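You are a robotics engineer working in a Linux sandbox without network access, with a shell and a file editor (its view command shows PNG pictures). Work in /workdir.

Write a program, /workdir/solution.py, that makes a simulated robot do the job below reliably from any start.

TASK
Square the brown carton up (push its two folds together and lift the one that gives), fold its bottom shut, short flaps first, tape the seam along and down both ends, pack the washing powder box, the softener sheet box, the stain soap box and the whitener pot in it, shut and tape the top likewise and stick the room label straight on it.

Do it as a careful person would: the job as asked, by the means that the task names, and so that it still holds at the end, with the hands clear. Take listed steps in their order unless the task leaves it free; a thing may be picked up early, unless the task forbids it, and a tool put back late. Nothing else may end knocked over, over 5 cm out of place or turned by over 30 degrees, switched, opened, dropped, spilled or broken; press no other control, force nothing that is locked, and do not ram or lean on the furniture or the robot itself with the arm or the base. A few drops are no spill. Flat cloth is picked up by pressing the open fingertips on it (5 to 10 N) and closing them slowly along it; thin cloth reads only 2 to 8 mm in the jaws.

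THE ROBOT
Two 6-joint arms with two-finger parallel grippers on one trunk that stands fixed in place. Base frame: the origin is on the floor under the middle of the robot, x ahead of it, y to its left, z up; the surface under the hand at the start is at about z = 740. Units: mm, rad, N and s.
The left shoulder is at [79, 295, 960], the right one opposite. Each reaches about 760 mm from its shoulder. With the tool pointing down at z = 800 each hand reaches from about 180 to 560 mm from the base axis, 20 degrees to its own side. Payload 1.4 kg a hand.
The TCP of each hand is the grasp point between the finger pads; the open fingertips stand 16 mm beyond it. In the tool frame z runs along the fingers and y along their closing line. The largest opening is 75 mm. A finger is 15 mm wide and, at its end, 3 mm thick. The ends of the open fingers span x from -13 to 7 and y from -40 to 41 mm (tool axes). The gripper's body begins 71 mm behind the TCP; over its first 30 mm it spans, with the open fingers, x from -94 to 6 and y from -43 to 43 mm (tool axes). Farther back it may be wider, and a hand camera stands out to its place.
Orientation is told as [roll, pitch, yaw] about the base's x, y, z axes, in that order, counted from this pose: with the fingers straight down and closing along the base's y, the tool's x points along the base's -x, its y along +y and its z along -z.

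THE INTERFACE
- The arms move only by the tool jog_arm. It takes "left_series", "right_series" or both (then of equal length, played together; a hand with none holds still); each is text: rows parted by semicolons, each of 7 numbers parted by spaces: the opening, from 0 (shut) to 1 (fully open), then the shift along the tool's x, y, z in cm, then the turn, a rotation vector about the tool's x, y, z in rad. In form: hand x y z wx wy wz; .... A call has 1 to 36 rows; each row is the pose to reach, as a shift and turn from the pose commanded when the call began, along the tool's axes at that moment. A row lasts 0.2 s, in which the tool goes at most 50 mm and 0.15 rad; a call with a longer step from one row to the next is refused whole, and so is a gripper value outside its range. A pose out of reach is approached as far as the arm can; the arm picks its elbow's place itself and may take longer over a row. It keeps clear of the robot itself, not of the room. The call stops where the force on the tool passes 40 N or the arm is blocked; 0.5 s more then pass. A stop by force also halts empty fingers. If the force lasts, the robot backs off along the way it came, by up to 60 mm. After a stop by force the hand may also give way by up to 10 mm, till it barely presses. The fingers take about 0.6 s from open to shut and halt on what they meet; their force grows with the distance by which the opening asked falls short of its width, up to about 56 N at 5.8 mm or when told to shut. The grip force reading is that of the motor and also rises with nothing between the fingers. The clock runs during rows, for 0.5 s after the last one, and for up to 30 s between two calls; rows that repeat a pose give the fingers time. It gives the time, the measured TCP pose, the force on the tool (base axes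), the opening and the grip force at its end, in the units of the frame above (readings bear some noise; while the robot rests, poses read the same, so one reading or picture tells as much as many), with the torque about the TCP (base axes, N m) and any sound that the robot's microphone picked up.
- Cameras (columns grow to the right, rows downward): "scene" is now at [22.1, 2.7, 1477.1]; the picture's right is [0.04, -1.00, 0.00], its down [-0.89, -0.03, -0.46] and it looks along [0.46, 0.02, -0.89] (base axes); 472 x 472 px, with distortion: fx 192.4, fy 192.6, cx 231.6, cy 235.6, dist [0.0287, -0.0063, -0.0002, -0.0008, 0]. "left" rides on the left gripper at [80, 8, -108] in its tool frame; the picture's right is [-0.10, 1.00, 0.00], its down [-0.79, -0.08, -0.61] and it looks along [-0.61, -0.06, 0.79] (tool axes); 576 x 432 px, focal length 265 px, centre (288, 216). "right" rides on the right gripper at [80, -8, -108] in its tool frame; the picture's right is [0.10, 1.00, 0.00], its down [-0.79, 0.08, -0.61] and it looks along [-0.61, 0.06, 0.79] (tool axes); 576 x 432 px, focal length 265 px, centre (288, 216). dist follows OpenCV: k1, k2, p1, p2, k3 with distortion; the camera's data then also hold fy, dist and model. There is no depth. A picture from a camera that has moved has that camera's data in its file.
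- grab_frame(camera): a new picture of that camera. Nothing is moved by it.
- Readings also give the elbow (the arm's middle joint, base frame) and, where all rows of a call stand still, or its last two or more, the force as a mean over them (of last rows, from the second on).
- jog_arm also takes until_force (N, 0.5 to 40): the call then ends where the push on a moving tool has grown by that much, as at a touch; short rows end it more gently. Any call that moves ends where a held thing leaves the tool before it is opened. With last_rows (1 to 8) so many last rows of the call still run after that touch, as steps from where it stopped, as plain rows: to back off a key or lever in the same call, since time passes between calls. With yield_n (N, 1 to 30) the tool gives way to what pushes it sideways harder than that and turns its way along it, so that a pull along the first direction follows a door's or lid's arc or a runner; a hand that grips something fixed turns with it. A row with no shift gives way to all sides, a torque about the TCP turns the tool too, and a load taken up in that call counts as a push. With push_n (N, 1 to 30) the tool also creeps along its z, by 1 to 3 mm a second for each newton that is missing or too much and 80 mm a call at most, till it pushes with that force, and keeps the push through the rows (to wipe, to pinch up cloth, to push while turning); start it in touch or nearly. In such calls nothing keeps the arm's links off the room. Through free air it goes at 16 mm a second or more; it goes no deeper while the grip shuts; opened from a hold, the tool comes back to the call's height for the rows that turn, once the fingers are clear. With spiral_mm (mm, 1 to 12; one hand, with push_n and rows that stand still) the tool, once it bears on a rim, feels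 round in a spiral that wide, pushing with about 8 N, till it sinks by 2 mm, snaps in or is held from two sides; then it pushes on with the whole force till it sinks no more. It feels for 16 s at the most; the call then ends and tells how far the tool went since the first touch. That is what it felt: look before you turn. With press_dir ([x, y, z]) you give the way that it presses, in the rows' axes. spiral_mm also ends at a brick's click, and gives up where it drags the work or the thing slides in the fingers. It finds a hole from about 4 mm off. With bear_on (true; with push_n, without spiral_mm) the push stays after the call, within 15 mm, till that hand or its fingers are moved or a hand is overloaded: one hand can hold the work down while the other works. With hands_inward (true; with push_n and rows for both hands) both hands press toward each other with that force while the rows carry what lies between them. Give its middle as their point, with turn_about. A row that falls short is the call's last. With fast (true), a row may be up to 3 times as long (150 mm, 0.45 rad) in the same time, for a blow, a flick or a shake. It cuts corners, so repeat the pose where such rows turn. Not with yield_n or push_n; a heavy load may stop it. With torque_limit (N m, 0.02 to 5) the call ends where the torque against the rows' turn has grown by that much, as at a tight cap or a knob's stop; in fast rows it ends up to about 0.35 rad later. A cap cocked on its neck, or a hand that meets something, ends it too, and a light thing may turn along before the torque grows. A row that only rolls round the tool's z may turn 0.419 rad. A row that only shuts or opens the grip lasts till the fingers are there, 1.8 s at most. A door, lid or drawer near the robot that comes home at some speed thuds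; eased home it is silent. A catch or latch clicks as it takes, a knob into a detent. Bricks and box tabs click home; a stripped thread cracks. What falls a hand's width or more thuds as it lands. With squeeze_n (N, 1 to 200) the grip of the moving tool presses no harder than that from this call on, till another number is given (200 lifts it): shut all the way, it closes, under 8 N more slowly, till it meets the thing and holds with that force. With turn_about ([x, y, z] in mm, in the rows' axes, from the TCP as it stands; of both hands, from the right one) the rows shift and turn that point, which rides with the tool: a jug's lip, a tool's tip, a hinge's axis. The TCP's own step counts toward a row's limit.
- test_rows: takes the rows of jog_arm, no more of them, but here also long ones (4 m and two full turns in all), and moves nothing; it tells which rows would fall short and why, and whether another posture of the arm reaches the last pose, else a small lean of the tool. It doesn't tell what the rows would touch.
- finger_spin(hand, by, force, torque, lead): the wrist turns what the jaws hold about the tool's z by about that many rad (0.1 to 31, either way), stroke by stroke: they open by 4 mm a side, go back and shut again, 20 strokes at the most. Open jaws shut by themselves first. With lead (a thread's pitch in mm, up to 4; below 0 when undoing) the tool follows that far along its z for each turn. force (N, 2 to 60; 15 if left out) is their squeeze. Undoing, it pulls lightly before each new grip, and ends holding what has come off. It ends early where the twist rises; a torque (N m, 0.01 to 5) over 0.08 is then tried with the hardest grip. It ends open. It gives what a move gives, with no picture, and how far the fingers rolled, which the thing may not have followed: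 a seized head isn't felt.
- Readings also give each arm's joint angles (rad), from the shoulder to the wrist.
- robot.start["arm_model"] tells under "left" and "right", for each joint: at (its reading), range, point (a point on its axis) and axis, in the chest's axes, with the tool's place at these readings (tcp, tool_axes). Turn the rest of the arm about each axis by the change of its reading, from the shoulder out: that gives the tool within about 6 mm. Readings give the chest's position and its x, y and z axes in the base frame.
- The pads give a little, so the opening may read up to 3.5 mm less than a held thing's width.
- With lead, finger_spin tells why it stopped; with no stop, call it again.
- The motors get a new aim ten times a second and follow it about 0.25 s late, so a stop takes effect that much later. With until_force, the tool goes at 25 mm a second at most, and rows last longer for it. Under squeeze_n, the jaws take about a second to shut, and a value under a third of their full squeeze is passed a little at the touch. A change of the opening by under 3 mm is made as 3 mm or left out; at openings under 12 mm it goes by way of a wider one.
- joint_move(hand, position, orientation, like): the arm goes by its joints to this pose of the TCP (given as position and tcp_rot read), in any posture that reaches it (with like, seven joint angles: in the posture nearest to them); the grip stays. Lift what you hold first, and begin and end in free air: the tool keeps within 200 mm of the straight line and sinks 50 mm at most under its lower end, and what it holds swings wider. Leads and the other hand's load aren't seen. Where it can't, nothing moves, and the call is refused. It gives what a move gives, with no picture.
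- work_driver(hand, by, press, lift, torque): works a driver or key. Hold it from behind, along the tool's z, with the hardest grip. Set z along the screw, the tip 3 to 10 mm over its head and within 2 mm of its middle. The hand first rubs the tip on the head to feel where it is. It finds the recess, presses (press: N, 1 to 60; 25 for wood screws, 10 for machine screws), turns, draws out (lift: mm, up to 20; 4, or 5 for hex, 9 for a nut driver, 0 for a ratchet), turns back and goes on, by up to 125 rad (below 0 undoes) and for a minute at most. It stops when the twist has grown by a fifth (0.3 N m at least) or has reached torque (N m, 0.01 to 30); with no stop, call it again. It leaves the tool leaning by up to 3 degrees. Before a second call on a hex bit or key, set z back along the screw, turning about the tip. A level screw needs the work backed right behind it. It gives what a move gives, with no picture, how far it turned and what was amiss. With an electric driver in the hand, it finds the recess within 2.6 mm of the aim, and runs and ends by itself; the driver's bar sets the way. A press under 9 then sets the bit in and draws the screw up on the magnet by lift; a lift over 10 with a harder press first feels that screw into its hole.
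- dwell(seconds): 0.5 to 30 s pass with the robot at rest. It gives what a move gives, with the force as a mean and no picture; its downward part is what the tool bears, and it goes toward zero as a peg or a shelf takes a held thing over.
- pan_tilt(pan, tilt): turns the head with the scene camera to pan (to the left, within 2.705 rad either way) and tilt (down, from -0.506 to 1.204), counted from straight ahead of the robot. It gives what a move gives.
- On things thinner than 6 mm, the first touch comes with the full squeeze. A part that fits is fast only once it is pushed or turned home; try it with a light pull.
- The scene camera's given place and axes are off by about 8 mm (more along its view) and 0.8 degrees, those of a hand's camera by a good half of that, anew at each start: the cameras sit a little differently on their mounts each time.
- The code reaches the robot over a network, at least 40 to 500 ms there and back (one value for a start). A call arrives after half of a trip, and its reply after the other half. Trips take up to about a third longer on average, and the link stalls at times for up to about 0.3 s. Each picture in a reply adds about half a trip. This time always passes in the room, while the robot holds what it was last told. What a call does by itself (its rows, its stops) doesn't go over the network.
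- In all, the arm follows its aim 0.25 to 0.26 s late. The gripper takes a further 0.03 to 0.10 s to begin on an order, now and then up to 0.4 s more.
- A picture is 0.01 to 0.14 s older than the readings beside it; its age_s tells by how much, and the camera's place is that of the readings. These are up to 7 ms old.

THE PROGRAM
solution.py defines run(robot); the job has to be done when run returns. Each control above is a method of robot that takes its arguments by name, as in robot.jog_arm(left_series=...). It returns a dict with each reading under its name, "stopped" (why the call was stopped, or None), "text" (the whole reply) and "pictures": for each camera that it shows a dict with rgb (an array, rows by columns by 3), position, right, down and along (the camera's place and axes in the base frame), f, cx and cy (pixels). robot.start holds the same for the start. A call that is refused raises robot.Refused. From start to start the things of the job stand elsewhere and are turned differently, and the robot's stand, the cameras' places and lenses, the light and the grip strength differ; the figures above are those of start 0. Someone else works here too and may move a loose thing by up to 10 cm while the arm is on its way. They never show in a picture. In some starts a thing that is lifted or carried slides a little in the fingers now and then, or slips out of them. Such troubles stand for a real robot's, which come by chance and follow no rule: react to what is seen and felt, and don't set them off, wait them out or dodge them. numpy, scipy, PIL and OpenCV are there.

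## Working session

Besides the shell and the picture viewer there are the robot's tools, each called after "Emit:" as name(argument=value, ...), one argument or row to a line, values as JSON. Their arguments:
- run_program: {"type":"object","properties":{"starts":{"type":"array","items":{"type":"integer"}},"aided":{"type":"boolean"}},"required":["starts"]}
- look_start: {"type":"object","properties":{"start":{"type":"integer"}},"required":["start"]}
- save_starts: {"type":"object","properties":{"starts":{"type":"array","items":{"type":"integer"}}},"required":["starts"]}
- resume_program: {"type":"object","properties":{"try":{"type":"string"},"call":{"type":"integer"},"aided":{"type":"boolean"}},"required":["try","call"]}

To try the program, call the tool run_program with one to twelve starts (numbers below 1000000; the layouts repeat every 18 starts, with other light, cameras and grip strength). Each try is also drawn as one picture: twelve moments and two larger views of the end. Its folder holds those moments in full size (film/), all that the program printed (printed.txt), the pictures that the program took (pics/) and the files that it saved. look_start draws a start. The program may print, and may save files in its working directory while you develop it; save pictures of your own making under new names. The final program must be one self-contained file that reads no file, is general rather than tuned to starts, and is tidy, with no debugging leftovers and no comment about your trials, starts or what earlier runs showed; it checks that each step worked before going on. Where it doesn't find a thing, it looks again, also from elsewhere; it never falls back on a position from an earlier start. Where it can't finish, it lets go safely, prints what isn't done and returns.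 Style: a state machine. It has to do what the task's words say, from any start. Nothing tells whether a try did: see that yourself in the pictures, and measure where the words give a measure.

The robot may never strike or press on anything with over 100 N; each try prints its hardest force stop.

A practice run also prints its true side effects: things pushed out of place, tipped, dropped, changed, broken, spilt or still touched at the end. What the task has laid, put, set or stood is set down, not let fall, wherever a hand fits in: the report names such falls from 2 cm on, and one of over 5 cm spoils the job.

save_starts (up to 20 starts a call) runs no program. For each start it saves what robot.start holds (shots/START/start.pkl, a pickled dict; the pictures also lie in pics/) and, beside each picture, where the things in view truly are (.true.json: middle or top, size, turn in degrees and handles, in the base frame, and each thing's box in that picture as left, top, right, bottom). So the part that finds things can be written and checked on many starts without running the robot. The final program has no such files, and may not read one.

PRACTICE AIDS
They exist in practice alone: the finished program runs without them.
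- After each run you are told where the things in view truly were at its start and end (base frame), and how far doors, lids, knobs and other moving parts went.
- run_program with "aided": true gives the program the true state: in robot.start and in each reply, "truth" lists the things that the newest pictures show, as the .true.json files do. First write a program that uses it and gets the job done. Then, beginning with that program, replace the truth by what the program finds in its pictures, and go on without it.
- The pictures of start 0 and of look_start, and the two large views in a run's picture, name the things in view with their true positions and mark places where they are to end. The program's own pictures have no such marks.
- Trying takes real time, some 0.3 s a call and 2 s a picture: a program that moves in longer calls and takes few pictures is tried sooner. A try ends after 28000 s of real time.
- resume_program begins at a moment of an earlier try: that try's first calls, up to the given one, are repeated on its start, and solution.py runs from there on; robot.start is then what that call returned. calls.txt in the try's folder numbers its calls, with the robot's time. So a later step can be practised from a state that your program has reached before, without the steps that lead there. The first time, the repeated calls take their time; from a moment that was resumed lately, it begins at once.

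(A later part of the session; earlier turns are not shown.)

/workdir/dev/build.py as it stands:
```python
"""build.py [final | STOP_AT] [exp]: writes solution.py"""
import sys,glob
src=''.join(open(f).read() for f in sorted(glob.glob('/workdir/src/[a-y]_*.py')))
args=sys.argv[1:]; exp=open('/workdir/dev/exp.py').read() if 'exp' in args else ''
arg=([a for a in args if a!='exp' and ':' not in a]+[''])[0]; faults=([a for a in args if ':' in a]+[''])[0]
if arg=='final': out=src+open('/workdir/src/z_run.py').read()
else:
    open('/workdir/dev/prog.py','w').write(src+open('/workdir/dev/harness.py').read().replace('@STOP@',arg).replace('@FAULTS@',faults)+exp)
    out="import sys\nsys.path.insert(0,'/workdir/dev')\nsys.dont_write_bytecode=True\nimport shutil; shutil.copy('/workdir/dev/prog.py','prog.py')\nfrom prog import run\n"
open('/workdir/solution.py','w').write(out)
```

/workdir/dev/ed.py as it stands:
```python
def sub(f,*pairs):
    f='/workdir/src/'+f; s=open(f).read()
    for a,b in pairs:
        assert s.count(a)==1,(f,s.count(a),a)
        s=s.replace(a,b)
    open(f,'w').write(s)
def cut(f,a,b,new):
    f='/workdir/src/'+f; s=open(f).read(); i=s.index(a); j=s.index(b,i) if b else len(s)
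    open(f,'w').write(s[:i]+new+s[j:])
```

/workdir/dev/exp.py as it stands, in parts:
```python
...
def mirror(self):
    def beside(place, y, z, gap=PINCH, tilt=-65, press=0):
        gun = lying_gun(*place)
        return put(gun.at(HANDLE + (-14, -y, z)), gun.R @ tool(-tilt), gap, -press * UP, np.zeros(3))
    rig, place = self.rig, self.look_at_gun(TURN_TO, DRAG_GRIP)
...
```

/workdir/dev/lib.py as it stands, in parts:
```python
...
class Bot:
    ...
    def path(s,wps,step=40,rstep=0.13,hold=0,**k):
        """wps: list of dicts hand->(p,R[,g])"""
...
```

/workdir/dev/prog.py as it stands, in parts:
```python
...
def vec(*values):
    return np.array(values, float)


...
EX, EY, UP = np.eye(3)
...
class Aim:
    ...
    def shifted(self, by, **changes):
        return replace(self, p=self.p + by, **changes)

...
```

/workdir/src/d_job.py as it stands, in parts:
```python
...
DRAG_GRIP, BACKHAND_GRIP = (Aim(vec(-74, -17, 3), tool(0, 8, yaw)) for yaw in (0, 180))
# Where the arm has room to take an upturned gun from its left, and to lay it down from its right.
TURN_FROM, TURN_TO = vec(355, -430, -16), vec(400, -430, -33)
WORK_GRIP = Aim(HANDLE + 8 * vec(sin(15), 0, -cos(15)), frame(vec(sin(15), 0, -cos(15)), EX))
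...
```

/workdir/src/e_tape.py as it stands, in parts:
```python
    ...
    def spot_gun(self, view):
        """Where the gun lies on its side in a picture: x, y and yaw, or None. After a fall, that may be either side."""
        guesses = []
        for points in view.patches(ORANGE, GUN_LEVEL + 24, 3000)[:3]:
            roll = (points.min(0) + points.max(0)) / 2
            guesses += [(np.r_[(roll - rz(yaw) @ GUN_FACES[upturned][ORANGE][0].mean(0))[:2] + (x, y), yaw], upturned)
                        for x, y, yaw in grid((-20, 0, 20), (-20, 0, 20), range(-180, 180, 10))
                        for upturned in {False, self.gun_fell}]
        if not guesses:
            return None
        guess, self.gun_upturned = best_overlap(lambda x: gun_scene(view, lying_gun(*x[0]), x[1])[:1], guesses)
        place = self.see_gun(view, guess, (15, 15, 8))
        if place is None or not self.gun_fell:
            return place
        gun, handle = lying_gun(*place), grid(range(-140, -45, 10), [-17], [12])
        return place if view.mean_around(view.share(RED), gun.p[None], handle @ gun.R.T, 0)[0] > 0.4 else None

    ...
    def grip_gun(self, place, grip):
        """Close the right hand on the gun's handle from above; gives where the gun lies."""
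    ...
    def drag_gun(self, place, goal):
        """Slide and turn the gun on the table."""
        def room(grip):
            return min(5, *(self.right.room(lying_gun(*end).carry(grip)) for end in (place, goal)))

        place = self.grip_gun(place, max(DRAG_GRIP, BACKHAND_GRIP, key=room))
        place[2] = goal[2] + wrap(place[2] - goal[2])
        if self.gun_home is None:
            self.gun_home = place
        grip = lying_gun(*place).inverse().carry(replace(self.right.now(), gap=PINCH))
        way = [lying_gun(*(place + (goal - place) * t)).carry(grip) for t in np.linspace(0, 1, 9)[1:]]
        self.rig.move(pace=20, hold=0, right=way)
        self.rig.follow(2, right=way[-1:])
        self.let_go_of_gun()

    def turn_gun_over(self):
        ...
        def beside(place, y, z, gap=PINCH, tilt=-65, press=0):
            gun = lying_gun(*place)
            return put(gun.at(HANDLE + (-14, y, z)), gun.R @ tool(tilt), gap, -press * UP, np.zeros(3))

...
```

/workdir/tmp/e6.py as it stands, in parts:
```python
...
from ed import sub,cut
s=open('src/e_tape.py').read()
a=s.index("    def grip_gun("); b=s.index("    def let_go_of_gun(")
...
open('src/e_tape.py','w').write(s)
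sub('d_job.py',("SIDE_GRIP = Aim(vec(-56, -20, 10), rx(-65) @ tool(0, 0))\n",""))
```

```bash
cd /workdir && cat src/a_core.py src/c_rig.py
```

```text
"""Square, fold, tape, pack, shut, tape and label a carton with two arms.

Lengths are in mm, forces in N, joint angles in rad and all other angles in degrees.
"""
import copy
import itertools
from collections import Counter
from contextlib import suppress
from dataclasses import dataclass, field, replace

import cv2
import numpy as np
from scipy.ndimage import gaussian_filter1d, map_coordinates


class Trouble(Exception):
    """A step did not do what it should."""


# ---------------------------------------------------------------- geometry

def vec(*values):
    return np.array(values, float)


def unit(v):
    return np.asarray(v, float) / np.linalg.norm(v)


def norm(v):
    return float(np.linalg.norm(v))


def ramp(value, start, end):
    """0 up to start, 1 from end on, linear between."""
    return min(1.0, max(0.0, (value - start) / (end - start)))


def wrap(degrees, period=360):
    return (degrees + period / 2) % period - period / 2


def cos(degrees):
    return np.cos(np.radians(degrees))


def sin(degrees):
    return np.sin(np.radians(degrees))


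def heading(v):
    return float(np.degrees(np.arctan2(v[1], v[0])))


def rx(a):
    c, s = cos(a), sin(a)
    return np.array([[1, 0, 0], [0, c, -s], [0, s, c]])


def ry(a):
    c, s = cos(a), sin(a)
    return np.array([[c, 0, s], [0, 1, 0], [-s, 0, c]])


def rz(a):
    c, s = cos(a), sin(a)
    return np.array([[c, -s, 0], [s, c, 0], [0, 0, 1]])


def from_rotvec(w):
    return cv2.Rodrigues(np.asarray(w, float))[0]


def to_rotvec(R):
    return cv2.Rodrigues(np.ascontiguousarray(R))[0].ravel()


def frame(z, x):
    """Axes with the given z and an x as near to the given one as can be."""
    z = unit(z)
    x = unit(x - z * (x @ z))
    return np.column_stack([x, np.cross(z, x), z])


def grid(*axes):
    return np.array(list(itertools.product(*axes)), float)


EX, EY, UP = np.eye(3)
LEVEL = np.eye(3)
DOWN = np.diag([-1.0, 1.0, -1.0])
TABLE = 740.0


def tool(roll=0, pitch=0, yaw=0):
    return rz(yaw) @ ry(pitch) @ rx(roll) @ DOWN


def pointing(azimuth, dip, roll=0):
    """Tool axes with the fingers towards azimuth and dip below level; roll 0 has the camera below."""
    return rz(azimuth) @ ry(dip - 90) @ DOWN @ rz(roll)


# ---------------------------------------------------------------- arms

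JOINT_LOW = vec(-2.58, -1.535, 0.035, -1.535, 0.035, -2.059)
JOINT_HIGH = vec(3.019, 2.059, 3.054, 1.535, 3.106, 2.059)
STIFFNESS = vec(80, 80, 80, 11, 11, 11)
FRICTION = vec(7, 17, 18, 18, 17, 19) / 1000
PLAY = vec(3, 1, 0, 0, 2, 2.7) / 1000
UPPER_ARM, FOREARM, FOREARM_RISE, WRIST_DROP = 264, 245, 60, 74
WRIST_TO_TCP = vec(44, 0, 166.3)
TIP = vec(0, 0, 16)
OPEN, CLOSED, PINCH = 75.0, 1.5, 0.0


def finger(gap, side=1):
    """The end of one finger's pad in the tool frame."""
    return vec(0, side * gap / 2, 16)


def chain(side, q):
    """The joints' places and axes, the TCP and the tool's axes at joint angles q."""
    a = np.degrees(q)
    swing = rz(-side * a[0])
    base = vec(60, 300 * side, 960)
    shoulder = base + 20 * swing[:, 0]
    elbow = shoulder + swing @ ry(a[1]) @ vec(0, 0, UPPER_ARM)
    fore = elbow + swing @ ry(a[1] + a[2] - 90) @ vec(FOREARM, 0, FOREARM_RISE)
    link = swing @ ry(a[1] + a[2] + a[3] - 180)
    wrist = fore - WRIST_DROP * link[:, 2]
    hand = link @ rx(side * (a[4] - 90))
    R = hand @ rz(side * a[5]) @ DOWN
    places = np.array([base, shoulder, elbow, fore, wrist, wrist])
    axes = np.array([-side * UP, swing[:, 1], swing[:, 1], swing[:, 1], side * link[:, 0], side * hand[:, 2]])
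    return places, axes, wrist + R @ WRIST_TO_TCP, R


def joints_for(side, p, R):
    """Joint angles for a tool pose, and how far they stay from their limits."""
    wrist = p - R @ WRIST_TO_TCP - vec(60, 300 * side, 960)
    swing = heading(wrist)
    local = rz(-swing) @ R
    tilt = np.arcsin(np.clip(local[1, 2], -1, 1))
    pitch = np.arctan2(-local[0, 2], -local[2, 2])
    rest = (ry(np.degrees(pitch)) @ rx(np.degrees(tilt))).T @ local @ DOWN
    out = np.hypot(wrist[0], wrist[1]) - 20 + WRIST_DROP * np.sin(pitch)
    up = wrist[2] + WRIST_DROP * np.cos(pitch)
    span, lower = np.hypot(out, up), np.hypot(FOREARM, FOREARM_RISE)
    bend = np.arccos(np.clip((span ** 2 - UPPER_ARM ** 2 - lower ** 2) / (2 * UPPER_ARM * lower), -1, 1))
    shoulder = np.arctan2(out, up) - np.arctan2(lower * np.sin(bend), UPPER_ARM + lower * np.cos(bend))
    elbow = bend - np.arctan2(FOREARM, FOREARM_RISE)
    q = vec(-side * np.radians(swing), shoulder, elbow + np.pi / 2, pitch - shoulder - elbow + np.pi / 2,
            side * tilt + np.pi / 2, side * np.arctan2(rest[1, 0], rest[0, 0]))
    return q, min((q - JOINT_LOW).min(), (JOINT_HIGH - q).min(), (UPPER_ARM + lower - span) / 60)


@dataclass
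class Aim:
    """A pose of the TCP, an opening (None keeps it) and the force and torque that the hand exerts."""
    p: np.ndarray
    R: np.ndarray
    gap: float = None
    load: np.ndarray = field(default_factory=lambda: np.zeros(6))

    def at(self, point):
        return self.p + self.R @ point

    def shifted(self, by, **changes):
        return replace(self, p=self.p + by, **changes)

    def slack(self, **changes):
        return replace(self, load=np.zeros(6), **changes)

    def carry(self, local):
        """A pose that is given in this one's frame."""
        return Aim(self.at(local.p), self.R @ local.R, local.gap)

    def inverse(self):
        return Aim(-self.p @ self.R, self.R.T)

    def towards(self, other, t, gliding=False):
        R = self.R @ from_rotvec(to_rotvec(self.R.T @ other.R) * t)
        gap = self.gap + (other.gap - self.gap) * t if gliding else other.gap
        return Aim(self.p + (other.p - self.p) * t, R, gap, self.load + (other.load - self.load) * t)


def put(place, R, gap=None, force=(0, 0, 0), point=TIP):
    """The aim that has a point of the tool at a place, pushing there with a force."""
    lever = R @ point
    return Aim(place - lever, R, gap, np.r_[force, np.cross(lever / 1000, force)])


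class Arm:
    """One arm: its calibration, and the commands that make its soft joints go where they should."""

    def __init__(self, name, side, reading):
        self.name, self.side = name, side
        self.offset, self.mount = np.zeros(6), np.zeros(6)
        self.friction = FRICTION.copy()
        self.way = np.zeros(6)
        self.extra = np.zeros(3)
        self.taken_at = None
        self.carry()
        self.read(reading)
        self.start_afresh(self.width)

    def carry(self, points=np.zeros((0, 3)), weight=0.0, weight_at=np.zeros(3), work_point=TIP):
        """Note what the hand holds, in the tool's frame."""
        self.carried, self.weight, self.weight_at, self.work_point = points, weight, weight_at, work_point
        self.taken_at = (self.taken_at or self.aim) if len(points) else None

    def read(self, reading):
        self.q = np.delete(reading[self.name + '_joint angles'], 2)
        self.told = vec(*reading[self.name + '_position']), vec(*reading[self.name + '_tcp_rot'])
        self.width = reading[self.name + '_grip_width']
        self.force = vec(*reading[self.name + '_wrist_force'])

    def start_afresh(self, gap):
        """Take the pose that is read as the one that is commanded."""
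        self.sent = self.told[0], tool(*np.degrees(self.told[1]))
        self.aim = replace(self.now(), gap=gap)
        self.turned_at = self.q + self.offset

    def now(self):
        _, _, p, R = chain(self.side, self.q + self.offset - PLAY * self.way)
        return Aim(p, R, self.width)

    def staying(self):
        """The aim that keeps the hand where it is, bearing down as it does but pushing no other way."""
        return put(self.now().at(TIP), self.aim.R, self.aim.gap, self.aim.load[2] * UP)

    def command(self, aim):
        """The pose to ask for so that the hand truly gets to the aim, against load and friction."""
        q = joints_for(self.side, aim.p, aim.R)[0]
        places, axes, _, _ = chain(self.side, q)
        moments = (np.cross(aim.p - places, aim.load[:3]) / 1000 + aim.load[3:]
                   + np.cross(aim.at(self.weight_at) - places, self.weight * UP) / 1000)
        q = q + (axes * moments).sum(1) / STIFFNESS
        gone = q - self.turned_at
        moved = (gone * self.way > 0) | (np.abs(gone) > 0.003)
        self.way = np.where(moved, np.sign(gone), self.way)
        self.turned_at = np.where(moved, q, self.turned_at)
        q = q - self.offset + (0.9 * self.friction + PLAY) * self.way
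        return chain(self.side, np.clip(q, JOINT_LOW + 0.005, JOINT_HIGH - 0.005))[2:]

    def camera(self):
        return vec(80, 8 * self.side, -108)

    def hand_parts(self, aim):
        """Convex sets of points that enclose the fingers, the body, the wrist and the camera."""
        half = (self.width if aim.gap is None else aim.gap) / 2
        parts = [FINGER * (1, s, 1) + (0, s * half, 0) for s in (1, -1)]
        parts += [BODY, WRIST, CAMERA_BOX + self.camera()]
        if len(self.carried):
            parts.append(self.carried)
        return [aim.p + part @ aim.R.T for part in parts]

    def link_balls(self, aim):
        q = joints_for(self.side, aim.p, aim.R)[0]
        places = chain(self.side, q)[0]
        return np.vstack([np.column_stack([np.linspace(places[i], places[i + 1], 7), np.full(7, radius)])
                          for i, radius in ((1, 42), (2, 36), (3, 36))])

    def balls(self, aim):
        """The arm as balls: x, y, z and radius. The part at the shoulder is left out."""
        hand = np.vstack(self.hand_parts(aim))
        return np.vstack([self.link_balls(aim)[3:], np.column_stack([hand, np.zeros(len(hand))])])

    def clearances(self, aim, blocks):
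        """How freely the arm holds an aim: its joints' margin and its distance from each block, in mm."""
        balls = self.balls(aim)
        gaps = [(block.distance(balls[:, :3]) - balls[:, 3]).min() for block in blocks]
        return vec(150 * joints_for(self.side, aim.p, aim.R)[1], *gaps)

    def room(self, aim, blocks=()):
        return self.clearances(aim, blocks).min()


FINGER = np.array([(x, y, z) for z in (16, 5, -12, -30, -55, -71) for k in [min(1, (16 - z) / 71)]
                   for x in (7, -3 - 27 * k, -13 - 52 * k) for y in (0, 3 + 22 * k)])
BODY = grid((-94, -44, 6), (-43, 0, 43), (-101, -86, -71))
WRIST = np.array([(-44 + 33 * cos(a), 33 * sin(a), z) for a in range(0, 360, 45) for z in (-120, -145, -170, -195)])
CAMERA_BOX = np.vstack([grid((-15, 15), (-15, 15), (-28, 0)) @ ry(-38).T, [(-25, 0, -10), (-50, 0, -17)]])


@dataclass
class Block:
    """A box that the arms keep away from."""
    centre: np.ndarray
    R: np.ndarray
    half: np.ndarray

    @staticmethod
    def between(low, high):
        low, high = vec(*low), vec(*high)
        return Block((low + high) / 2, LEVEL, (high - low) / 2)

    def distance(self, points):
        d = np.abs((points - self.centre) @ self.R) - self.half
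        return np.linalg.norm(np.maximum(d, 0), axis=1) + np.minimum(d.max(1), 0)


PLATFORM = Block.between((-300, -430, 600), (152, 430, 892))
MAST = Block.between((-85, -35, 890), (5, 35, 1600))
TABLE_TOP = Block.between((0, -900, 600), (1200, 900, TABLE))
LOW_THINGS = Block.between((0, -900, 600), (1200, 900, TABLE + 75))


def ball_gap(a, b):
    return (np.linalg.norm(a[:, None, :3] - b[None, :, :3], axis=2) - a[:, None, 3] - b[None, :, 3]).min()


# ---------------------------------------------------------------- the robot

ROW_SHIFT, ROW_TURN, ROWS_PER_CALL = 48.0, 0.145, 36
HEAD_TILT = 1.1
ARM_MARGIN = 35
# Ways round things: so high over the start, so high over the goal, and there so far aside and back.
DETOURS = ((0, 0, 0, 0), (70, 0, 0, 0), (0, 70, 0, 0), (70, 70, 0, 0), (60, 60, 110, 0), (140, 140, 0, 0),
           (110, 0, 0, 90), (0, 110, 0, 90), (120, 120, 200, 0), (0, 120, 200, 0), (120, 0, 200, 0))


class Rig:
    """Moves both arms in true coordinates and takes pictures with the true camera poses."""

    def __init__(self, robot):
        self.robot = robot
        self.left, self.right = Arm('left', 1, robot.start), Arm('right', -1, robot.start)
        self.arms = {'left': self.left, 'right': self.right}
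        self.scene_error = np.zeros(6)
        self.whites = {}
        self.fixed = [PLATFORM, MAST]
        self.heard, self.last_heard = Counter(), None
        self.unsure = set()
        self.settings = {}

    def call(self, control, **arguments):
        try:
            reply = getattr(self.robot, control)(**arguments)
        except self.robot.Refused as refusal:
            raise Trouble(f'{control} was refused: {refusal}')
        if 'left_position' in reply:
            for arm in self.arms.values():
                arm.read(reply)
        for line in reply['text'].split('\n'):
            if line.startswith('heard'):
                sounds = line.replace(',', ' ').split()[1:]
                self.heard.update(sounds)
                self.last_heard = sounds[-1]
        return reply

    def wait(self, seconds):
        self.call('dwell', seconds=seconds)

    def move(self, pace=40, rows=1, hold=1, gliding=False, **aims):
        """Go straight from aim to aim, by at most pace mm a row and in at least so many rows for each.

        The jaws go to their new opening at once or, gliding, along with the hand.
        """
        aims = {name: way if isinstance(way, list) else [way] for name, way in aims.items()}
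        last = {name: self.arms[name].aim for name in aims}
        for name in aims:
            self.arms[name].extra = np.zeros(3)
        steps = []
        for targets in zip(*aims.values()):
            targets = {name: replace(aim, gap=last[name].gap) if aim.gap is None else aim
                       for name, aim in zip(aims, targets)}
            count = max([rows] + [int(np.ceil(max(norm(aim.p - last[name].p) / pace,
                                                  norm(to_rotvec(last[name].R.T @ aim.R)) / 0.12)))
                                  for name, aim in targets.items()])
            steps += [{name: last[name].towards(aim, (k + 1) / count, gliding) for name, aim in targets.items()}
                      for k in range(count)]
            last = targets
        self.play(steps + steps[-1:] * hold)

    def play(self, steps):
        """Send steps, each a dict of aims, as rows."""
        for step in steps:
            for name, aim in step.items():
                if joints_for(self.arms[name].side, aim.p, aim.R)[1] < -0.12:
                    raise Trouble(f'the {name} hand cannot reach {np.round(aim.p)}')
        for _ in range(8):
            steps = self.send(steps)
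            if not steps:
                return
        raise Trouble('the arms keep stopping')

    def send(self, steps):
        """Play steps and give back those that are left after a harmless stop."""
        arms = [self.arms[name] for name in steps[0]]
        rows, last = [], [Aim(*arm.sent) for arm in arms]
        for index, step in enumerate(steps):
            poses = [Aim(*arm.command(step[arm.name]), step[arm.name].gap) for arm in arms]
            count = int(max(max(norm(b.p - a.p) / ROW_SHIFT, norm(to_rotvec(a.R.T @ b.R)) / ROW_TURN)
                            for a, b in zip(last, poses))) + 1
            rows += [(index, [a.towards(b, (k + 1) / count) for a, b in zip(last, poses)]) for k in range(count)]
            last = poses
        for first in range(0, len(rows), ROWS_PER_CALL):
            part = rows[first:first + ROWS_PER_CALL]
            series = {}
            for i, arm in enumerate(arms):
                p, R = arm.sent
                series[arm.name + '_series'] = '; '.join(
                    ' '.join(f'{value:.5f}' for value in (min(1, poses[i].gap / OPEN), *((poses[i].p - p) @ R / 10),
                                                          *to_rotvec(R.T @ poses[i].R))) for _, poses in part)
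            reply = self.call('jog_arm', **series, **self.settings)
            self.settings = {}
            for arm, pose in zip(arms, part[-1][1]):
                arm.sent, arm.aim = (pose.p, pose.R), steps[part[-1][0]][arm.name]
            if 'out of reach' in reply['text']:
                self.unsure.update(arm.name for arm in arms)
            if reply['stopped']:
                for arm in arms:
                    arm.start_afresh(arm.aim.gap)
                    self.unsure.add(arm.name)
                if 'left the tool' not in reply['text']:
                    raise Trouble(f'the arm was stopped: {reply["stopped"]}')
                row = int(reply['text'].split('stopped in row ')[1].split()[0].strip(':;,'))
                return steps[part[min(row, len(part)) - 1][0]:]
        return []

    def grip(self, arm, force=200):
        """Shut a hand where it is, with no more than that force from now on."""
        self.settings = dict(squeeze_n=force)
        self.move(rows=6, **{arm.name: replace(arm.aim, gap=PINCH)})

    def track(self, rows=2, pressing=False, beside=(), **aims):
        """Go to aims, making up for the distance by which each hand has lagged; gives the worst lag.

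        A hand that is pressing lags along its force for a good reason. Aims beside them are sent as they are.
        """
        extras = {name: self.arms[name].extra for name in aims}
        self.move(rows=rows, hold=0, gliding=True, **dict(beside),
                  **{name: aim.shifted(extras[name]) for name, aim in aims.items()})
        worst = 0
        for name, aim in aims.items():
            arm, force = self.arms[name], aim.load[:3]
            lag = aim.at(arm.work_point) - arm.now().at(arm.work_point)
            if pressing and force.any():
                lag -= unit(force) * (lag @ unit(force))
            arm.extra = np.clip(extras[name] + 0.6 * lag, -30, 30)
            worst = max(worst, norm(lag))
        return worst

    def follow(self, repeats=0, rows=2, pressing=False, patience=0, holder=None, **aims):
        """Track aims one after another. Where the hands lag, the last one is repeated, and with patience any.

        A holder is the hand that keeps the work in place. It gives under the push, and the aims go along with it.
        """
        stations, beside, drift = list(zip(*aims.values())), {}, np.zeros(3)
        held = holder.staying() if holder else None
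        for targets in stations:
            last = targets is stations[-1] and repeats
            for _ in range(1 + (repeats if last else patience)):
                if holder:
                    force = held.load[:3] - 0.6 * targets[0].load[:3] * (1, 1, 0)
                    beside = {holder.name: put(held.at(TIP), held.R, held.gap, force)}
                shifted = {name: aim.shifted(drift) for name, aim in zip(aims, targets)}
                lag = self.track(rows, pressing, beside, **shifted)
                if holder:
                    drift = (holder.now().at(TIP) - held.at(TIP)) * (1, 1, 0)
                if max(lag, 0.8 * norm(drift)) > 32:
                    raise Trouble('something is in the way of a hand')
                if lag < (3 if last else 8):
                    break
        return drift

    def resync(self, arm):
        """Make sure which pose the robot takes as commanded. Near to its own body, that has to wait."""
        arm.start_afresh(arm.aim.gap)
        with suppress(Trouble):
            self.call('joint_move', hand=arm.name, position=arm.told[0].tolist(), orientation=arm.told[1].tolist(),
                      like=np.insert(arm.q, 2, 0).tolist())
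            self.unsure.discard(arm.name)

    def route(self, arm, stations, count):
        """Aims along straight lines in joint angles."""
        angles = np.array([joints_for(arm.side, aim.p, aim.R)[0] for aim in stations])
        way = np.r_[0, np.cumsum(np.abs(np.diff(angles, axis=0) * (2.5, 2.5, 2, 1, 1, 1)).max(1) + 1e-6)]
        count = count or max(2, int(way[-1] / 0.11) + 1)
        return [Aim(*chain(arm.side, vec(*(np.interp(s, way, column) for column in angles.T)))[2:], stations[-1].gap)
                for s in np.linspace(0, way[-1], count + 1)[1:]]

    def plan(self, goals, blocks):
        """Routes that keep clear of the blocks and of the other arm, and by how much they fall short of that."""
        blocks = self.fixed + blocks
        weights = [2] + [0.65 if block is PLATFORM else 1 for block in blocks]
        starts = {name: arm.aim.slack() for name, arm in self.arms.items()}

        def rooms(step):
            poses = {**starts, **step}
            apart = ball_gap(*(self.arms[name].balls(poses[name]) for name in poses)) - ARM_MARGIN
            return np.hstack([apart] + [self.arms[name].clearances(step[name], blocks) * weights for name in step])

        needed = np.minimum(25, np.minimum(rooms({name: starts[name] for name in goals}), rooms(goals)) - 4)
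        best = None
        for rise, fall, aside, back in DETOURS:
            stations = {}
            for name, goal in goals.items():
                out = vec(-back, self.arms[name].side * aside, 0)
                stations[name] = [starts[name], starts[name].shifted(UP * rise + out * (rise > 0)),
                                  goal.shifted(UP * fall + out * (fall > 0)), goal]
            count = max(len(self.route(self.arms[name], way, 0)) for name, way in stations.items())
            routes = {name: self.route(self.arms[name], way, count) for name, way in stations.items()}
            spare = min((rooms(dict(zip(routes, step))) - needed).min() for step in zip(*routes.values()))
            if best is None or spare > best[0]:
                best = spare, routes
            if spare >= 0:
                break
        return best

    def travel(self, blocks, **goals):
        """Bring hands through free air to their goals."""
        for name in self.unsure & set(goals):
            self.resync(self.arms[name])
        spare, routes = self.plan(goals, blocks)
        if spare < -12 and len(goals) > 1:
            for name in sorted(goals, key=lambda n: -self.plan({n: goals[n]}, blocks)[0]):
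                self.travel(blocks, **{name: goals[name]})
        elif spare < -20:
            raise Trouble(f'no free way for the {list(goals)[0]} hand')
        else:
            self.move(pace=45, **routes)

    def snap(self, camera):
        """A picture as the robot gives it, with the robot's own parts marked."""
        view = View(self.call('grab_frame', camera=camera)['pictures'][camera])
        if camera == 'scene':
            view.mounted = view.position, view.axes
            seen = view.nudged(self.scene_error)
        else:
            arm = self.arms[camera]
            _, _, p, R = chain(arm.side, arm.q)
            view.angles = arm.q - PLAY * arm.way
            view.mounted = (view.position - p) @ R, R.T @ view.axes
            seen = self.hand_view(arm, view, arm.offset, arm.mount)
        solids = [grid(np.linspace(-100, 150, 6), np.linspace(-425, 425, 30), (860, 890))]
        for arm in self.arms.values():
            now = arm.now()
            solids += arm.hand_parts(now)[:4 if arm.name == camera else 5]
            for link in arm.link_balls(now).reshape(3, 7, 4)[:0 if arm.name == camera else 3]:
                solids.append((link[:, None, :3] + link[:, None, 3:] * grid(*[(-0.8, 0.8)] * 3)).reshape(-1, 3))
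        seen.hide(solids, 2 if camera == 'scene' else 6)
        seen.white = self.whites.get(camera, seen.white)
        return seen

    @staticmethod
    def hand_view(arm, view, offset, mount):
        _, _, p, R = chain(arm.side, view.angles + offset)
        return view.posed(p + R @ view.mounted[0], R @ view.mounted[1]).nudged(mount)

    @staticmethod
    def looking(arm, target, R, distance, angle=17):
        """The aim that shows a target to the hand's camera, clear of the fingers."""
        return put(target, R, OPEN, point=arm.camera() + distance * vec(-sin(angle), 0, cos(angle)))

    def parked(self, name):
        side = self.arms[name].side
        return Aim(vec(230, 480 * side, 1000), tool(0, 0, 40 * side))
```

```bash
cd /workdir && cat > tmp/e1.py <<'E'
import sys; sys.path.insert(0,'dev')
from ed import sub
sub('e_tape.py',
("""        place = self.grip_gun(place, max(DRAG_GRIP, BACKHAND_GRIP, key=room))
""","""        off_plate = -18 * EX * self.gun_upturned
        place = self.grip_gun(place, max(DRAG_GRIP.shifted(off_plate), BACKHAND_GRIP, key=room))
"""),
("HANDLE + (-14, y, z)","HANDLE + (-28, y, z)"),
("GUN_LEVEL + 24, 3000)[:3]","GUN_LEVEL + 24, 1200 if self.gun_fell else 3000)[:3]"))
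sub('d_job.py',("vec(355, -430, -16), vec(400, -430, -33)","vec(368, -434, -16), vec(412, -438, -33)"))
E
python tmp/e1.py && sed -i 's/HANDLE + (-14, -y, z)/HANDLE + (-28, -y, z)/' dev/exp.py && python dev/build.py exp && grep -n "def patches" -A22 src/b_see.py
```

```text
119:    def patches(self, colour, z, least, purity=0.6):
120-        """The patches of a colour that cover at least so many mm2 at height z, as points on that level."""
121-        mask = ((self.share(colour) > purity) & (self.hidden == 0)).astype(np.uint8)
122-        _, labels, stats, _ = cv2.connectedComponentsWithStats(mask, connectivity=4)
123-        found = []
124-        for label in np.nonzero(stats[1:, cv2.CC_STAT_AREA] >= 12)[0] + 1:
125-            points = self.on_level(np.argwhere(labels == label)[:, ::-1].astype(float), z)
126-            middle = points.mean(0)
127-            area = cv2.contourArea(cv2.convexHull(points[:, :2].astype(np.float32)))
128-            if area >= least and 120 < middle[0] < 800 and abs(middle[1]) < 650:
129-                found.append((area, points))
130-        return [points for _, points in sorted(found, key=lambda item: -item[0])]
131-
132-
133-def table_grey(views):
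134-    """The colour that the bare table has in these pictures of one camera."""
135-    colours = np.vstack([view.table_colours() for view in views])
136-    colours = colours[(colours.mean(1) > 80) & (colours.mean(1) < 225)]
137-    chroma = np.log(colours[:, ::2] + 1) - np.log(colours[:, 1:2] + 1)
138-    centre = vec(-0.06, 0.03)
139-    for radius in (0.2, 0.15, 0.08, 0.05, 0.04):
140-        near = np.linalg.norm(chroma - centre, axis=1) < radius
141-        centre = chroma[near].mean(0)
```

Emit:
resume_program(
  try="153_start87",
  call=91,
  aided=true,
)

```text
start 87: the program ran to its end; ended at 324 s after 71 calls; force stops 0; side effects: none; picture: runs/159_start87/film.png
truly, at the start (base frame, mm): brown carton middle [435.0, -13.0, 742.0], turned -88.0 degrees; washing powder box middle [415.0, 300.0, 760.0], turned -87.0 degrees; brown carton inside top [393.0, -14.0, 818.0], turned -88.0 degrees; softener sheet box middle [500.0, 305.0, 757.0], turned -87.0 degrees; stain soap box middle [588.0, 353.0, 757.0], turned -87.0 degrees; whitener pot middle [593.0, 267.0, 764.0], turned -87.0 degrees; room label middle [624.0, -381.0, 815.0], turned -94.0 degrees; brown carton front bottom flap middle [349.0, -16.0, 742.0], turned to 0.0 degrees (shut 90.0, open 0.0); brown carton back bottom flap middle [355.0, -166.0, 751.0], turned to 0.0 degrees (shut 90.0, open 0.0); brown carton left bottom flap middle [352.0, 19.0, 748.0], turned to 0.0 degrees (shut 90.0, open 0.0); brown carton back wall middle [441.0, -162.0, 751.0], turned to 178.0 degrees (shut 90.0, open 0.0); brown carton left wall middle [434.0, 22.0, 748.0], turned to 2.0 degrees (shut 90.0, open 0.0); brown carton front top flap middle [522.0, -9.0, 742.0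], turned to 0.0 degrees (shut 90.0, open 0.0); brown carton left top flap middle [516.0, 26.0, 748.0], turned to 0.0 degrees (shut 90.0, open 0.0); brown carton back top flap middle [528.0, -159.0, 751.0], turned to 0.0 degrees (shut 90.0, open 0.0); red tape gun middle [393.0, -385.0, 769.0], turned 8.0 degrees
truly, at the end (base frame, mm): washing powder box middle [415.0, 300.0, 760.0], turned -87.0 degrees; brown carton inside top [356.0, 42.0, 818.0], turned -88.0 degrees; softener sheet box middle [500.0, 305.0, 757.0], turned -87.0 degrees; stain soap box middle [588.0, 353.0, 757.0], turned -87.0 degrees; whitener pot middle [593.0, 267.0, 764.0], turned -87.0 degrees; room label middle [624.0, -381.0, 815.0], turned -94.0 degrees; brown carton right bottom flap middle [321.0, -144.0, 744.0], turned to 0.0 degrees (shut 90.0, open 0.0); brown carton right wall middle [403.0, -142.0, 744.0], turned to 2.0 degrees (shut 90.0, open 0.0); brown carton back bottom flap middle [316.0, -109.0, 751.0], turned to 0.0 degrees (shut 90.0, open 0.0); brown carton back wall middle [402.0, -107.0, 751.0], turned to 178.0 degrees (shut 90.0, open 0.0); brown carton right top flap middle [486.0, -139.0, 744.0], turned to -0.0 degrees (shut 90.0, open 0.0); red tape gun middle [309.0, -583.0, 767.0], turned 32.0 degrees; brown carton back top flap middle [489.0, -104.0, 751.0], turned to 0.0 degrees (shut 90.0, open 0.0); label feeder middle [650.0, -383.0, 777.0], turned -94.0 degrees; goods tray middle [503.0, 305.0, 746.0], turned -87.0 degrees; brown carton front bottom flap middle [311.0, 41.0, 742.0], turned to 0.1 degrees (shut 90.0, open 0.0)
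truly, parts that move: brown carton front bottom flap turns from 90 (shut) to 0 (open) degrees: 0 at the start, 0 to 0.1 on the way, 0.1 at the end; brown carton back bottom flap turns from 90 (shut) to 0 (open) degrees: 0 at the start, 0 to 0 on the way, 0 at the end; brown carton left bottom flap turns from 90 (shut) to 0 (open) degrees: 0 at the start, 0 to 0 on the way, 0 at the end; brown carton back wall turns from 90 (shut) to 0 (open) degrees: 178 at the start, 178 to 178 on the way, 178 at the end; brown carton left wall turns from 90 (shut) to 0 (open) degrees: 2 at the start, 2 to 2 on the way, 2 at the end; brown carton front top flap turns from 90 (shut) to 0 (open) degrees: 0 at the start, 0 to 0 on the way, 0 at the end; brown carton left top flap turns from 90 (shut) to 0 (open) degrees: 0 at the start, 0 to 0 on the way, 0 at the end; brown carton back top flap turns from 90 (shut) to 0 (open) degrees: 0 at the start, 0 to 0 on the way, 0 at the end
resume 153_start87/ck_091_survey.sig 0.0
119 gun[319,-502,767] y-39 t176 False
134 gun[309,-583,767] y32 t174 True
trouble the tape gun is not to be seen
148 gun[309,-583,767] y32 t174 True
trouble the tape gun is not to be seen
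162 gun[309,-583,767] y32 t174 True
survey@91 end@162 clock 324 real 145 gun[309,-583,767] y32 t174 TODO 7
```

```bash
cd /workdir && ls runs/159_start87 runs/159_start87/pics | head -60; ls tmp/*.py | head -100; sed -n 1,118p src/b_see.py
```

```text
runs/159_start87:
calls.txt
data.pkl
film
film.png
fit_093_01_see_gun.jpg
fit_095_02_see_gun.jpg
fit_106_03_see_gun.jpg
fit_120_04_see_gun.jpg
fit_122_05_see_gun.jpg
fit_136_06_see_gun.jpg
fit_138_07_see_gun.jpg
fit_140_08_see_gun.jpg
fit_142_09_see_gun.jpg
fit_144_10_see_gun.jpg
fit_150_11_see_gun.jpg
fit_152_12_see_gun.jpg
fit_154_13_see_gun.jpg
fit_156_14_see_gun.jpg
fit_158_15_see_gun.jpg
log.txt
marks.txt
pics
printed.txt
prog.py
solution.py
view_093_scene.pkl
view_095_right.pkl
view_106_right.pkl
view_109_right.pkl
view_111_right.pkl
view_113_right.pkl
view_115_right.pkl
view_119_scene.pkl
view_120_scene.pkl
view_122_right.pkl
view_134_scene.pkl
view_136_scene.pkl
view_138_right.pkl
view_140_right.pkl
view_142_right.pkl
view_144_right.pkl
view_148_scene.pkl
view_150_scene.pkl
view_152_right.pkl
view_154_right.pkl
view_156_right.pkl
view_158_right.pkl
view_162_scene.pkl

runs/159_start87/pics:
117_scene.json
117_scene.png
119_right.json
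119_right.png
131_right.json
131_right.png
135_right.json
135_right.png
137_right.json
tmp/ar.py
tmp/b39.py
tmp/bd.py
tmp/bd2.py
tmp/c39.py
tmp/cal.py
tmp/cal1.py
tmp/cal2.py
tmp/cal3.py
tmp/cal4.py
tmp/cal5.py
tmp/cal6.py
tmp/cg.py
tmp/cl.py
tmp/colr.py
tmp/e.py
tmp/e1.py
tmp/e2.py
tmp/e3.py
tmp/e4.py
tmp/e5.py
tmp/e6.py
tmp/ends.py
tmp/f2.py
tmp/far.py
tmp/flip.py
tmp/fr.py
tmp/g1.py
tmp/g2.py
tmp/g3.py
tmp/g4.py
tmp/g43.py
tmp/g5.py
tmp/geval.py
tmp/gfail.py
tmp/gmont.py
tmp/gr.py
tmp/gset.py
tmp/ins.py
tmp/jl.py
tmp/kin.py
tmp/lab.py
tmp/lab2.py
tmp/labdry.py
tmp/labik.py
tmp/lay.py
tmp/m147.py
tmp/ne.py
tmp/ne2.py
tmp/ne3.py
tmp/near.py
tmp/nearend.py
tmp/ob.py
tmp/pe.py
tmp/pl.py
tmp/pot.py
tmp/pre.py
tmp/probe.py
tmp/prog_old.py
tmp/q1.py
tmp/r.py
tmp/r1.py
tmp/r2.py
tmp/r3.py
tmp/reach.py
tmp/refused.py
tmp/s.py
tmp/s057.py
tmp/s1.py
tmp/s2.py
tmp/s3.py
tmp/s4.py
tmp/s5.py
tmp/s6.py
tmp/scan.py
tmp/seen.py
tmp/sf.py
tmp/t.py
tmp/t1.py
tmp/t2.py
tmp/t3.py
tmp/t4.py
tmp/t5.py
tmp/tapes.py
tmp/tip.py
tmp/top.py
tmp/toptape.py
tmp/toptape2.py
tmp/tray.py
tmp/why.py

# ---------------------------------------------------------------- pictures

# Colours are log(red / green) and log(blue / green), counted from the table's grey.
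BROWN, RED, ORANGE = (0.21, -0.28), (0.78, -0.06), (0.56, -0.51)
BLUE, PINK, YELLOW, GREEN, TEAL = (-0.4, 0.5), (0.45, 0.25), (0.17, -1.3), (-0.75, -0.52), (-0.3, 0.0)
CARD_FACE, PRINTED, PAPER = 'lit card', 'lit, with white print', 'paper'


class View:
    """A picture with its camera; hidden marks the pixels in which the robot sees itself."""

    def __init__(self, picture):
        self.rgb = picture['rgb'].astype(np.float32)
        self.position = vec(*picture['position'])
        self.axes = np.column_stack([picture['right'], picture['down'], picture['along']])
        self.focal = vec(picture['f'], picture.get('fy', picture['f']))
        self.middle = vec(picture['cx'], picture['cy'])
        self.dist = vec(*picture.get('dist', np.zeros(5)))
        self.from_above = self.position[2] > 1400
        self.hidden = np.zeros(self.rgb.shape[:2], np.uint8)
        self.white = np.full(3, 150.0)
        self.shares = {}

    def posed(self, position, axes):
        view = copy.copy(self)
        view.position, view.axes = position, axes
        return view

    def nudged(self, by):
        """With the camera shifted (mm) and turned (mrad) along its own axes."""
        return self.posed(self.position + self.axes @ by[:3], self.axes @ from_rotvec(by[3:] / 1000))

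    def depth(self, points):
        return (points - self.position) @ self.axes[:, 2]

    def project(self, points):
        local = (np.atleast_2d(points) - self.position) @ self.axes
        x, y = (local[:, :2] / np.maximum(local[:, 2:], 5)).T
        if self.dist.any():
            k1, k2, p1, p2, _ = self.dist
            r2 = np.minimum(x * x + y * y, 4)
            gain = 1 + k1 * r2 + k2 * r2 * r2
            x, y = (x * gain + 2 * p1 * x * y + p2 * (r2 + 2 * x * x),
                    y * gain + p1 * (r2 + 2 * y * y) + 2 * p2 * x * y)
        return self.middle + self.focal * np.column_stack([x, y])

    def on_level(self, pixels, z):
        """Where the rays through these pixels meet the height z."""
        flat = ((np.atleast_2d(pixels) - self.middle) / self.focal).reshape(-1, 1, 2)
        flat = cv2.undistortPoints(flat, np.eye(3), self.dist).reshape(-1, 2)
        rays = np.column_stack([flat, np.ones(len(flat))]) @ self.axes.T
        return self.position + rays * (z - self.position[2]) / np.minimum(rays[:, 2:], -1e-3)

    def paint(self, faces):
        mask = np.zeros(self.hidden.shape, np.uint8)
        for face in faces:
            cv2.fillConvexPoly(mask, np.round(self.project(face) * 8).astype(np.int32), 1, shift=3)
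        return mask

    def hide(self, solids, margin):
        for points in solids:
            points = points[self.depth(points) > 15]
            if len(points) > 2:
                cv2.fillConvexPoly(self.hidden, cv2.convexHull(self.project(points).astype(np.int32)), 1)
        self.hidden = cv2.dilate(self.hidden, np.ones((2 * margin + 1,) * 2, np.uint8))

    def sample(self, image, pixels, outside=0.0):
        return map_coordinates(image, [pixels[..., 1], pixels[..., 0]], order=1, cval=outside, output=np.float32)

    def sees(self, points):
        return (self.sample(self.hidden, self.project(points), 1) < 0.01) & (self.depth(points) > 15)

    def table_colours(self):
        points = grid(range(230, 700, 10), range(-450, 450, 10), [TABLE])
        pixels = self.project(points[self.sees(points)]).astype(int)
        return self.rgb[pixels[:, 1], pixels[:, 0]]

    def chroma(self):
        logs = np.log(self.rgb / self.white.astype(np.float32) + 0.05)
        return logs[..., ::2] - logs[..., 1:2]

    def brightness(self):
        return (self.rgb / self.white.astype(np.float32)).mean(2)

    def light(self, points):
        return float(np.median(self.sample(self.brightness(), self.project(points))))

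    def mean_around(self, image, places, spots, unseen):
        """For each of many places, the mean of an image over some spots that are counted from it."""
        points = (places[:, None] + spots).reshape(-1, 3)
        values = np.where(self.sees(points), self.sample(image, self.project(points)), unseen)
        return values.reshape(len(places), -1).mean(1)

    def likeness(self, colour, slack):
        chroma, strength = self.chroma(), norm(colour)
        along = chroma @ vec(*colour) / strength
        across = np.abs(chroma @ vec(-colour[1], colour[0])) / strength
        share = np.clip(along / strength, 0, 1) * np.clip(2 - across / (0.04 + slack * np.abs(along)), 0, 1)
        return share * np.clip(6.5 - 3 * along / strength, 0, 1) if colour == BROWN else share

    def share(self, colour):
        """How much of a colour each pixel has, from 0 to about 1."""
        if colour not in self.shares:
            if colour == CARD_FACE:
                share = self.share(BROWN) * np.minimum(self.brightness(), 1)
            elif colour == PAPER:
                share = np.clip((self.rgb[..., 2] / self.white[2] - 0.65) / 0.7, 0, 1)
            elif colour[0] == PRINTED:
                share, light = self.likeness(colour[1], 0.4), (self.rgb / self.white).max(2)
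                lightest = cv2.dilate(cv2.blur(light, (5, 5)), np.ones((9 if self.from_above else 41,) * 2))
                share = share * np.clip(4 * light / (lightest + 0.01) - 2.1, 0, 1)
                share = np.clip(np.maximum(1.3 * share, (self.brightness() - 1.05) / 0.35), 0, 1)
            else:
                share = self.likeness(colour, 0.25)
            self.shares[colour] = share.astype(np.float32)
        return self.shares[colour]
```

```bash
cd /workdir && python -c "
import cv2,numpy as np,glob
fs=sorted(glob.glob('runs/159_start87/fit_1[2-4]*'))
ims=[cv2.resize(cv2.imread(f),(480,400)) for f in fs]
while len(ims)%4: ims.append(ims[0]*0)
cv2.imwrite('tmp/o.png',np.vstack([np.hstack(ims[i:i+4]) for i in range(0,len(ims),4)]))
print(fs)
"; sed -n 1,200p runs/159_start87/log.txt | cut -c1-200 | sed -n 25,70p
```

```text
['runs/159_start87/fit_120_04_see_gun.jpg', 'runs/159_start87/fit_122_05_see_gun.jpg', 'runs/159_start87/fit_136_06_see_gun.jpg', 'runs/159_start87/fit_138_07_see_gun.jpg', 'runs/159_start87/fit_140_08_see_gun.jpg', 'runs/159_start87/fit_142_09_see_gun.jpg', 'runs/159_start87/fit_144_10_see_gun.jpg']
  # 113 ['taken']
114 survey:2723 r[262,-487,807] e[-8,4,-7] r3 w34 F2 gun[306,-526,791] y-33 t158
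  # 115 ['taken']
116 survey:2723 r[299,-400,792] e[2,0,1] r1 w60 F8 gun[319,-502,767] y-39 t176
117 survey:2723 r[297,-398,888] e[0,2,-5] r1 w60 F4 gun[319,-502,767] y-39 t176
  # 119 ['taken']
  # 120 ['taken']
   fit see_gun:1624 [ 344.  -476.2  -39. ] 44 / 72 gun[319,-502,767] y-39 t176
121 look_at_g:1659 r[259,-427,830] e[-1,3,-1] r0 w75 F3 gun[319,-502,767] y-39 t176
  # 122 ['taken']
   fit see_gun:1624 [ 340.2 -476.8  -38.5] 68 / 174 gun[319,-502,767] y-39 t176
123 grip_gun:1674 r[252,-426,783] e[-4,5,2] r1 w60 F3 gun[319,-502,767] y-39 t176
124 grip_gun:1675 r[254,-428,757] e[-2,4,1] r1 w60 F3 gun[319,-502,767] y-39 t176
125 grip_gun:1675 r[259,-431,758] e[1,2,2] r1 w60 F6 gun[319,-502,767] y-38 t176
126 grip_gun:1675 r[253,-432,755] e[-3,1,0] r0 w60 F4 gun[318,-502,767] y-38 t176
127 close_on_:1666 r[251,-433,754] e[-5,0,0] r1 w22 F4 gun[318,-504,767] y-38 t176
128 drag_gun:1698 r[215,-622,755] e[-2,5,1] r1 w22 F7 gun[309,-581,767] y30 t175
129 drag_gun:1699 r[216,-624,756] e[-1,3,1] r0 w22 F7 gun[309,-581,767] y31 t175
130 drag_gun:1699 r[217,-627,756] e[-1,2,2] r1 w22 F10 gun[310,-583,767] y31 t175
131 let_go_of:1683 r[215,-626,755] e[-2,0,0] r0 w60 F6 gun[309,-583,767] y32 t174
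132 let_go_of:1684 r[217,-626,853] e[0,1,-3] r1 w60 F3 gun[309,-583,767] y32 t174
  # 134 ['taken']
  # 136 ['taken']
   fit see_gun:1624 [ 297.4 -546.9   25.5] 20 / 53 gun[309,-583,767] y32 t174
137 search:1092 r[262,-459,965] e[-1,0,-1] r0 w75 F6 gun[309,-583,767] y32 t174
  # 138 ['taken']
   fit see_gun:1624 [ 309.1 -543.2   12.2] 36 / 82 gun[309,-583,767] y32 t174
139 search:1092 r[163,-596,966] e[0,3,0] r0 w75 F8 gun[309,-583,767] y32 t174
  # 140 ['taken']
   fit see_gun:1624 [ 562.1 -109.    39.7] 8 / 55 gun[309,-583,767] y32 t174
141 search:1092 r[361,-360,964] e[-1,-2,-2] r1 w75 F7 gun[309,-583,767] y32 t174
  # 142 ['taken']
   fit see_gun:1624 [691.2 -38.3 -45.9] 18 / 68 gun[309,-583,767] y32 t174
143 search:1092 r[212,-337,966] e[-1,1,0] r0 w75 F5 gun[309,-583,767] y32 t174
  # 144 ['taken']
   fit see_gun:1624 [ 694.7 -246.5 -188.3] 10 / 56 gun[309,-583,767] y32 t174
145 draw_back:2509 r[211,-337,966] e[-1,1,0] r0 w75 F5 gun[309,-583,767] y32 t174
146 draw_back:2518 r[242,-339,1034] e[0,-1,-3] r1 w75 F7 gun[309,-583,767] y32 t174
  # 148 ['taken']
  # 150 ['taken']
   fit see_gun:1624 [ 292.7 -555.1   27.9] 23 / 54 gun[309,-583,767] y32 t174
151 search:1092 r[263,-460,964] e[0,-1,-2] r0 w75 F6 gun[309,-583,767] y32 t174
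  # 152 ['taken']
   fit see_gun:1624 [ 309.4 -543.5   12.6] 41 / 82 gun[309,-583,767] y32 t174
153 search:1092 r[164,-596,966] e[1,2,0] r0 w75 F8 gun[309,-583,767] y32 t174
  # 154 ['taken']
```

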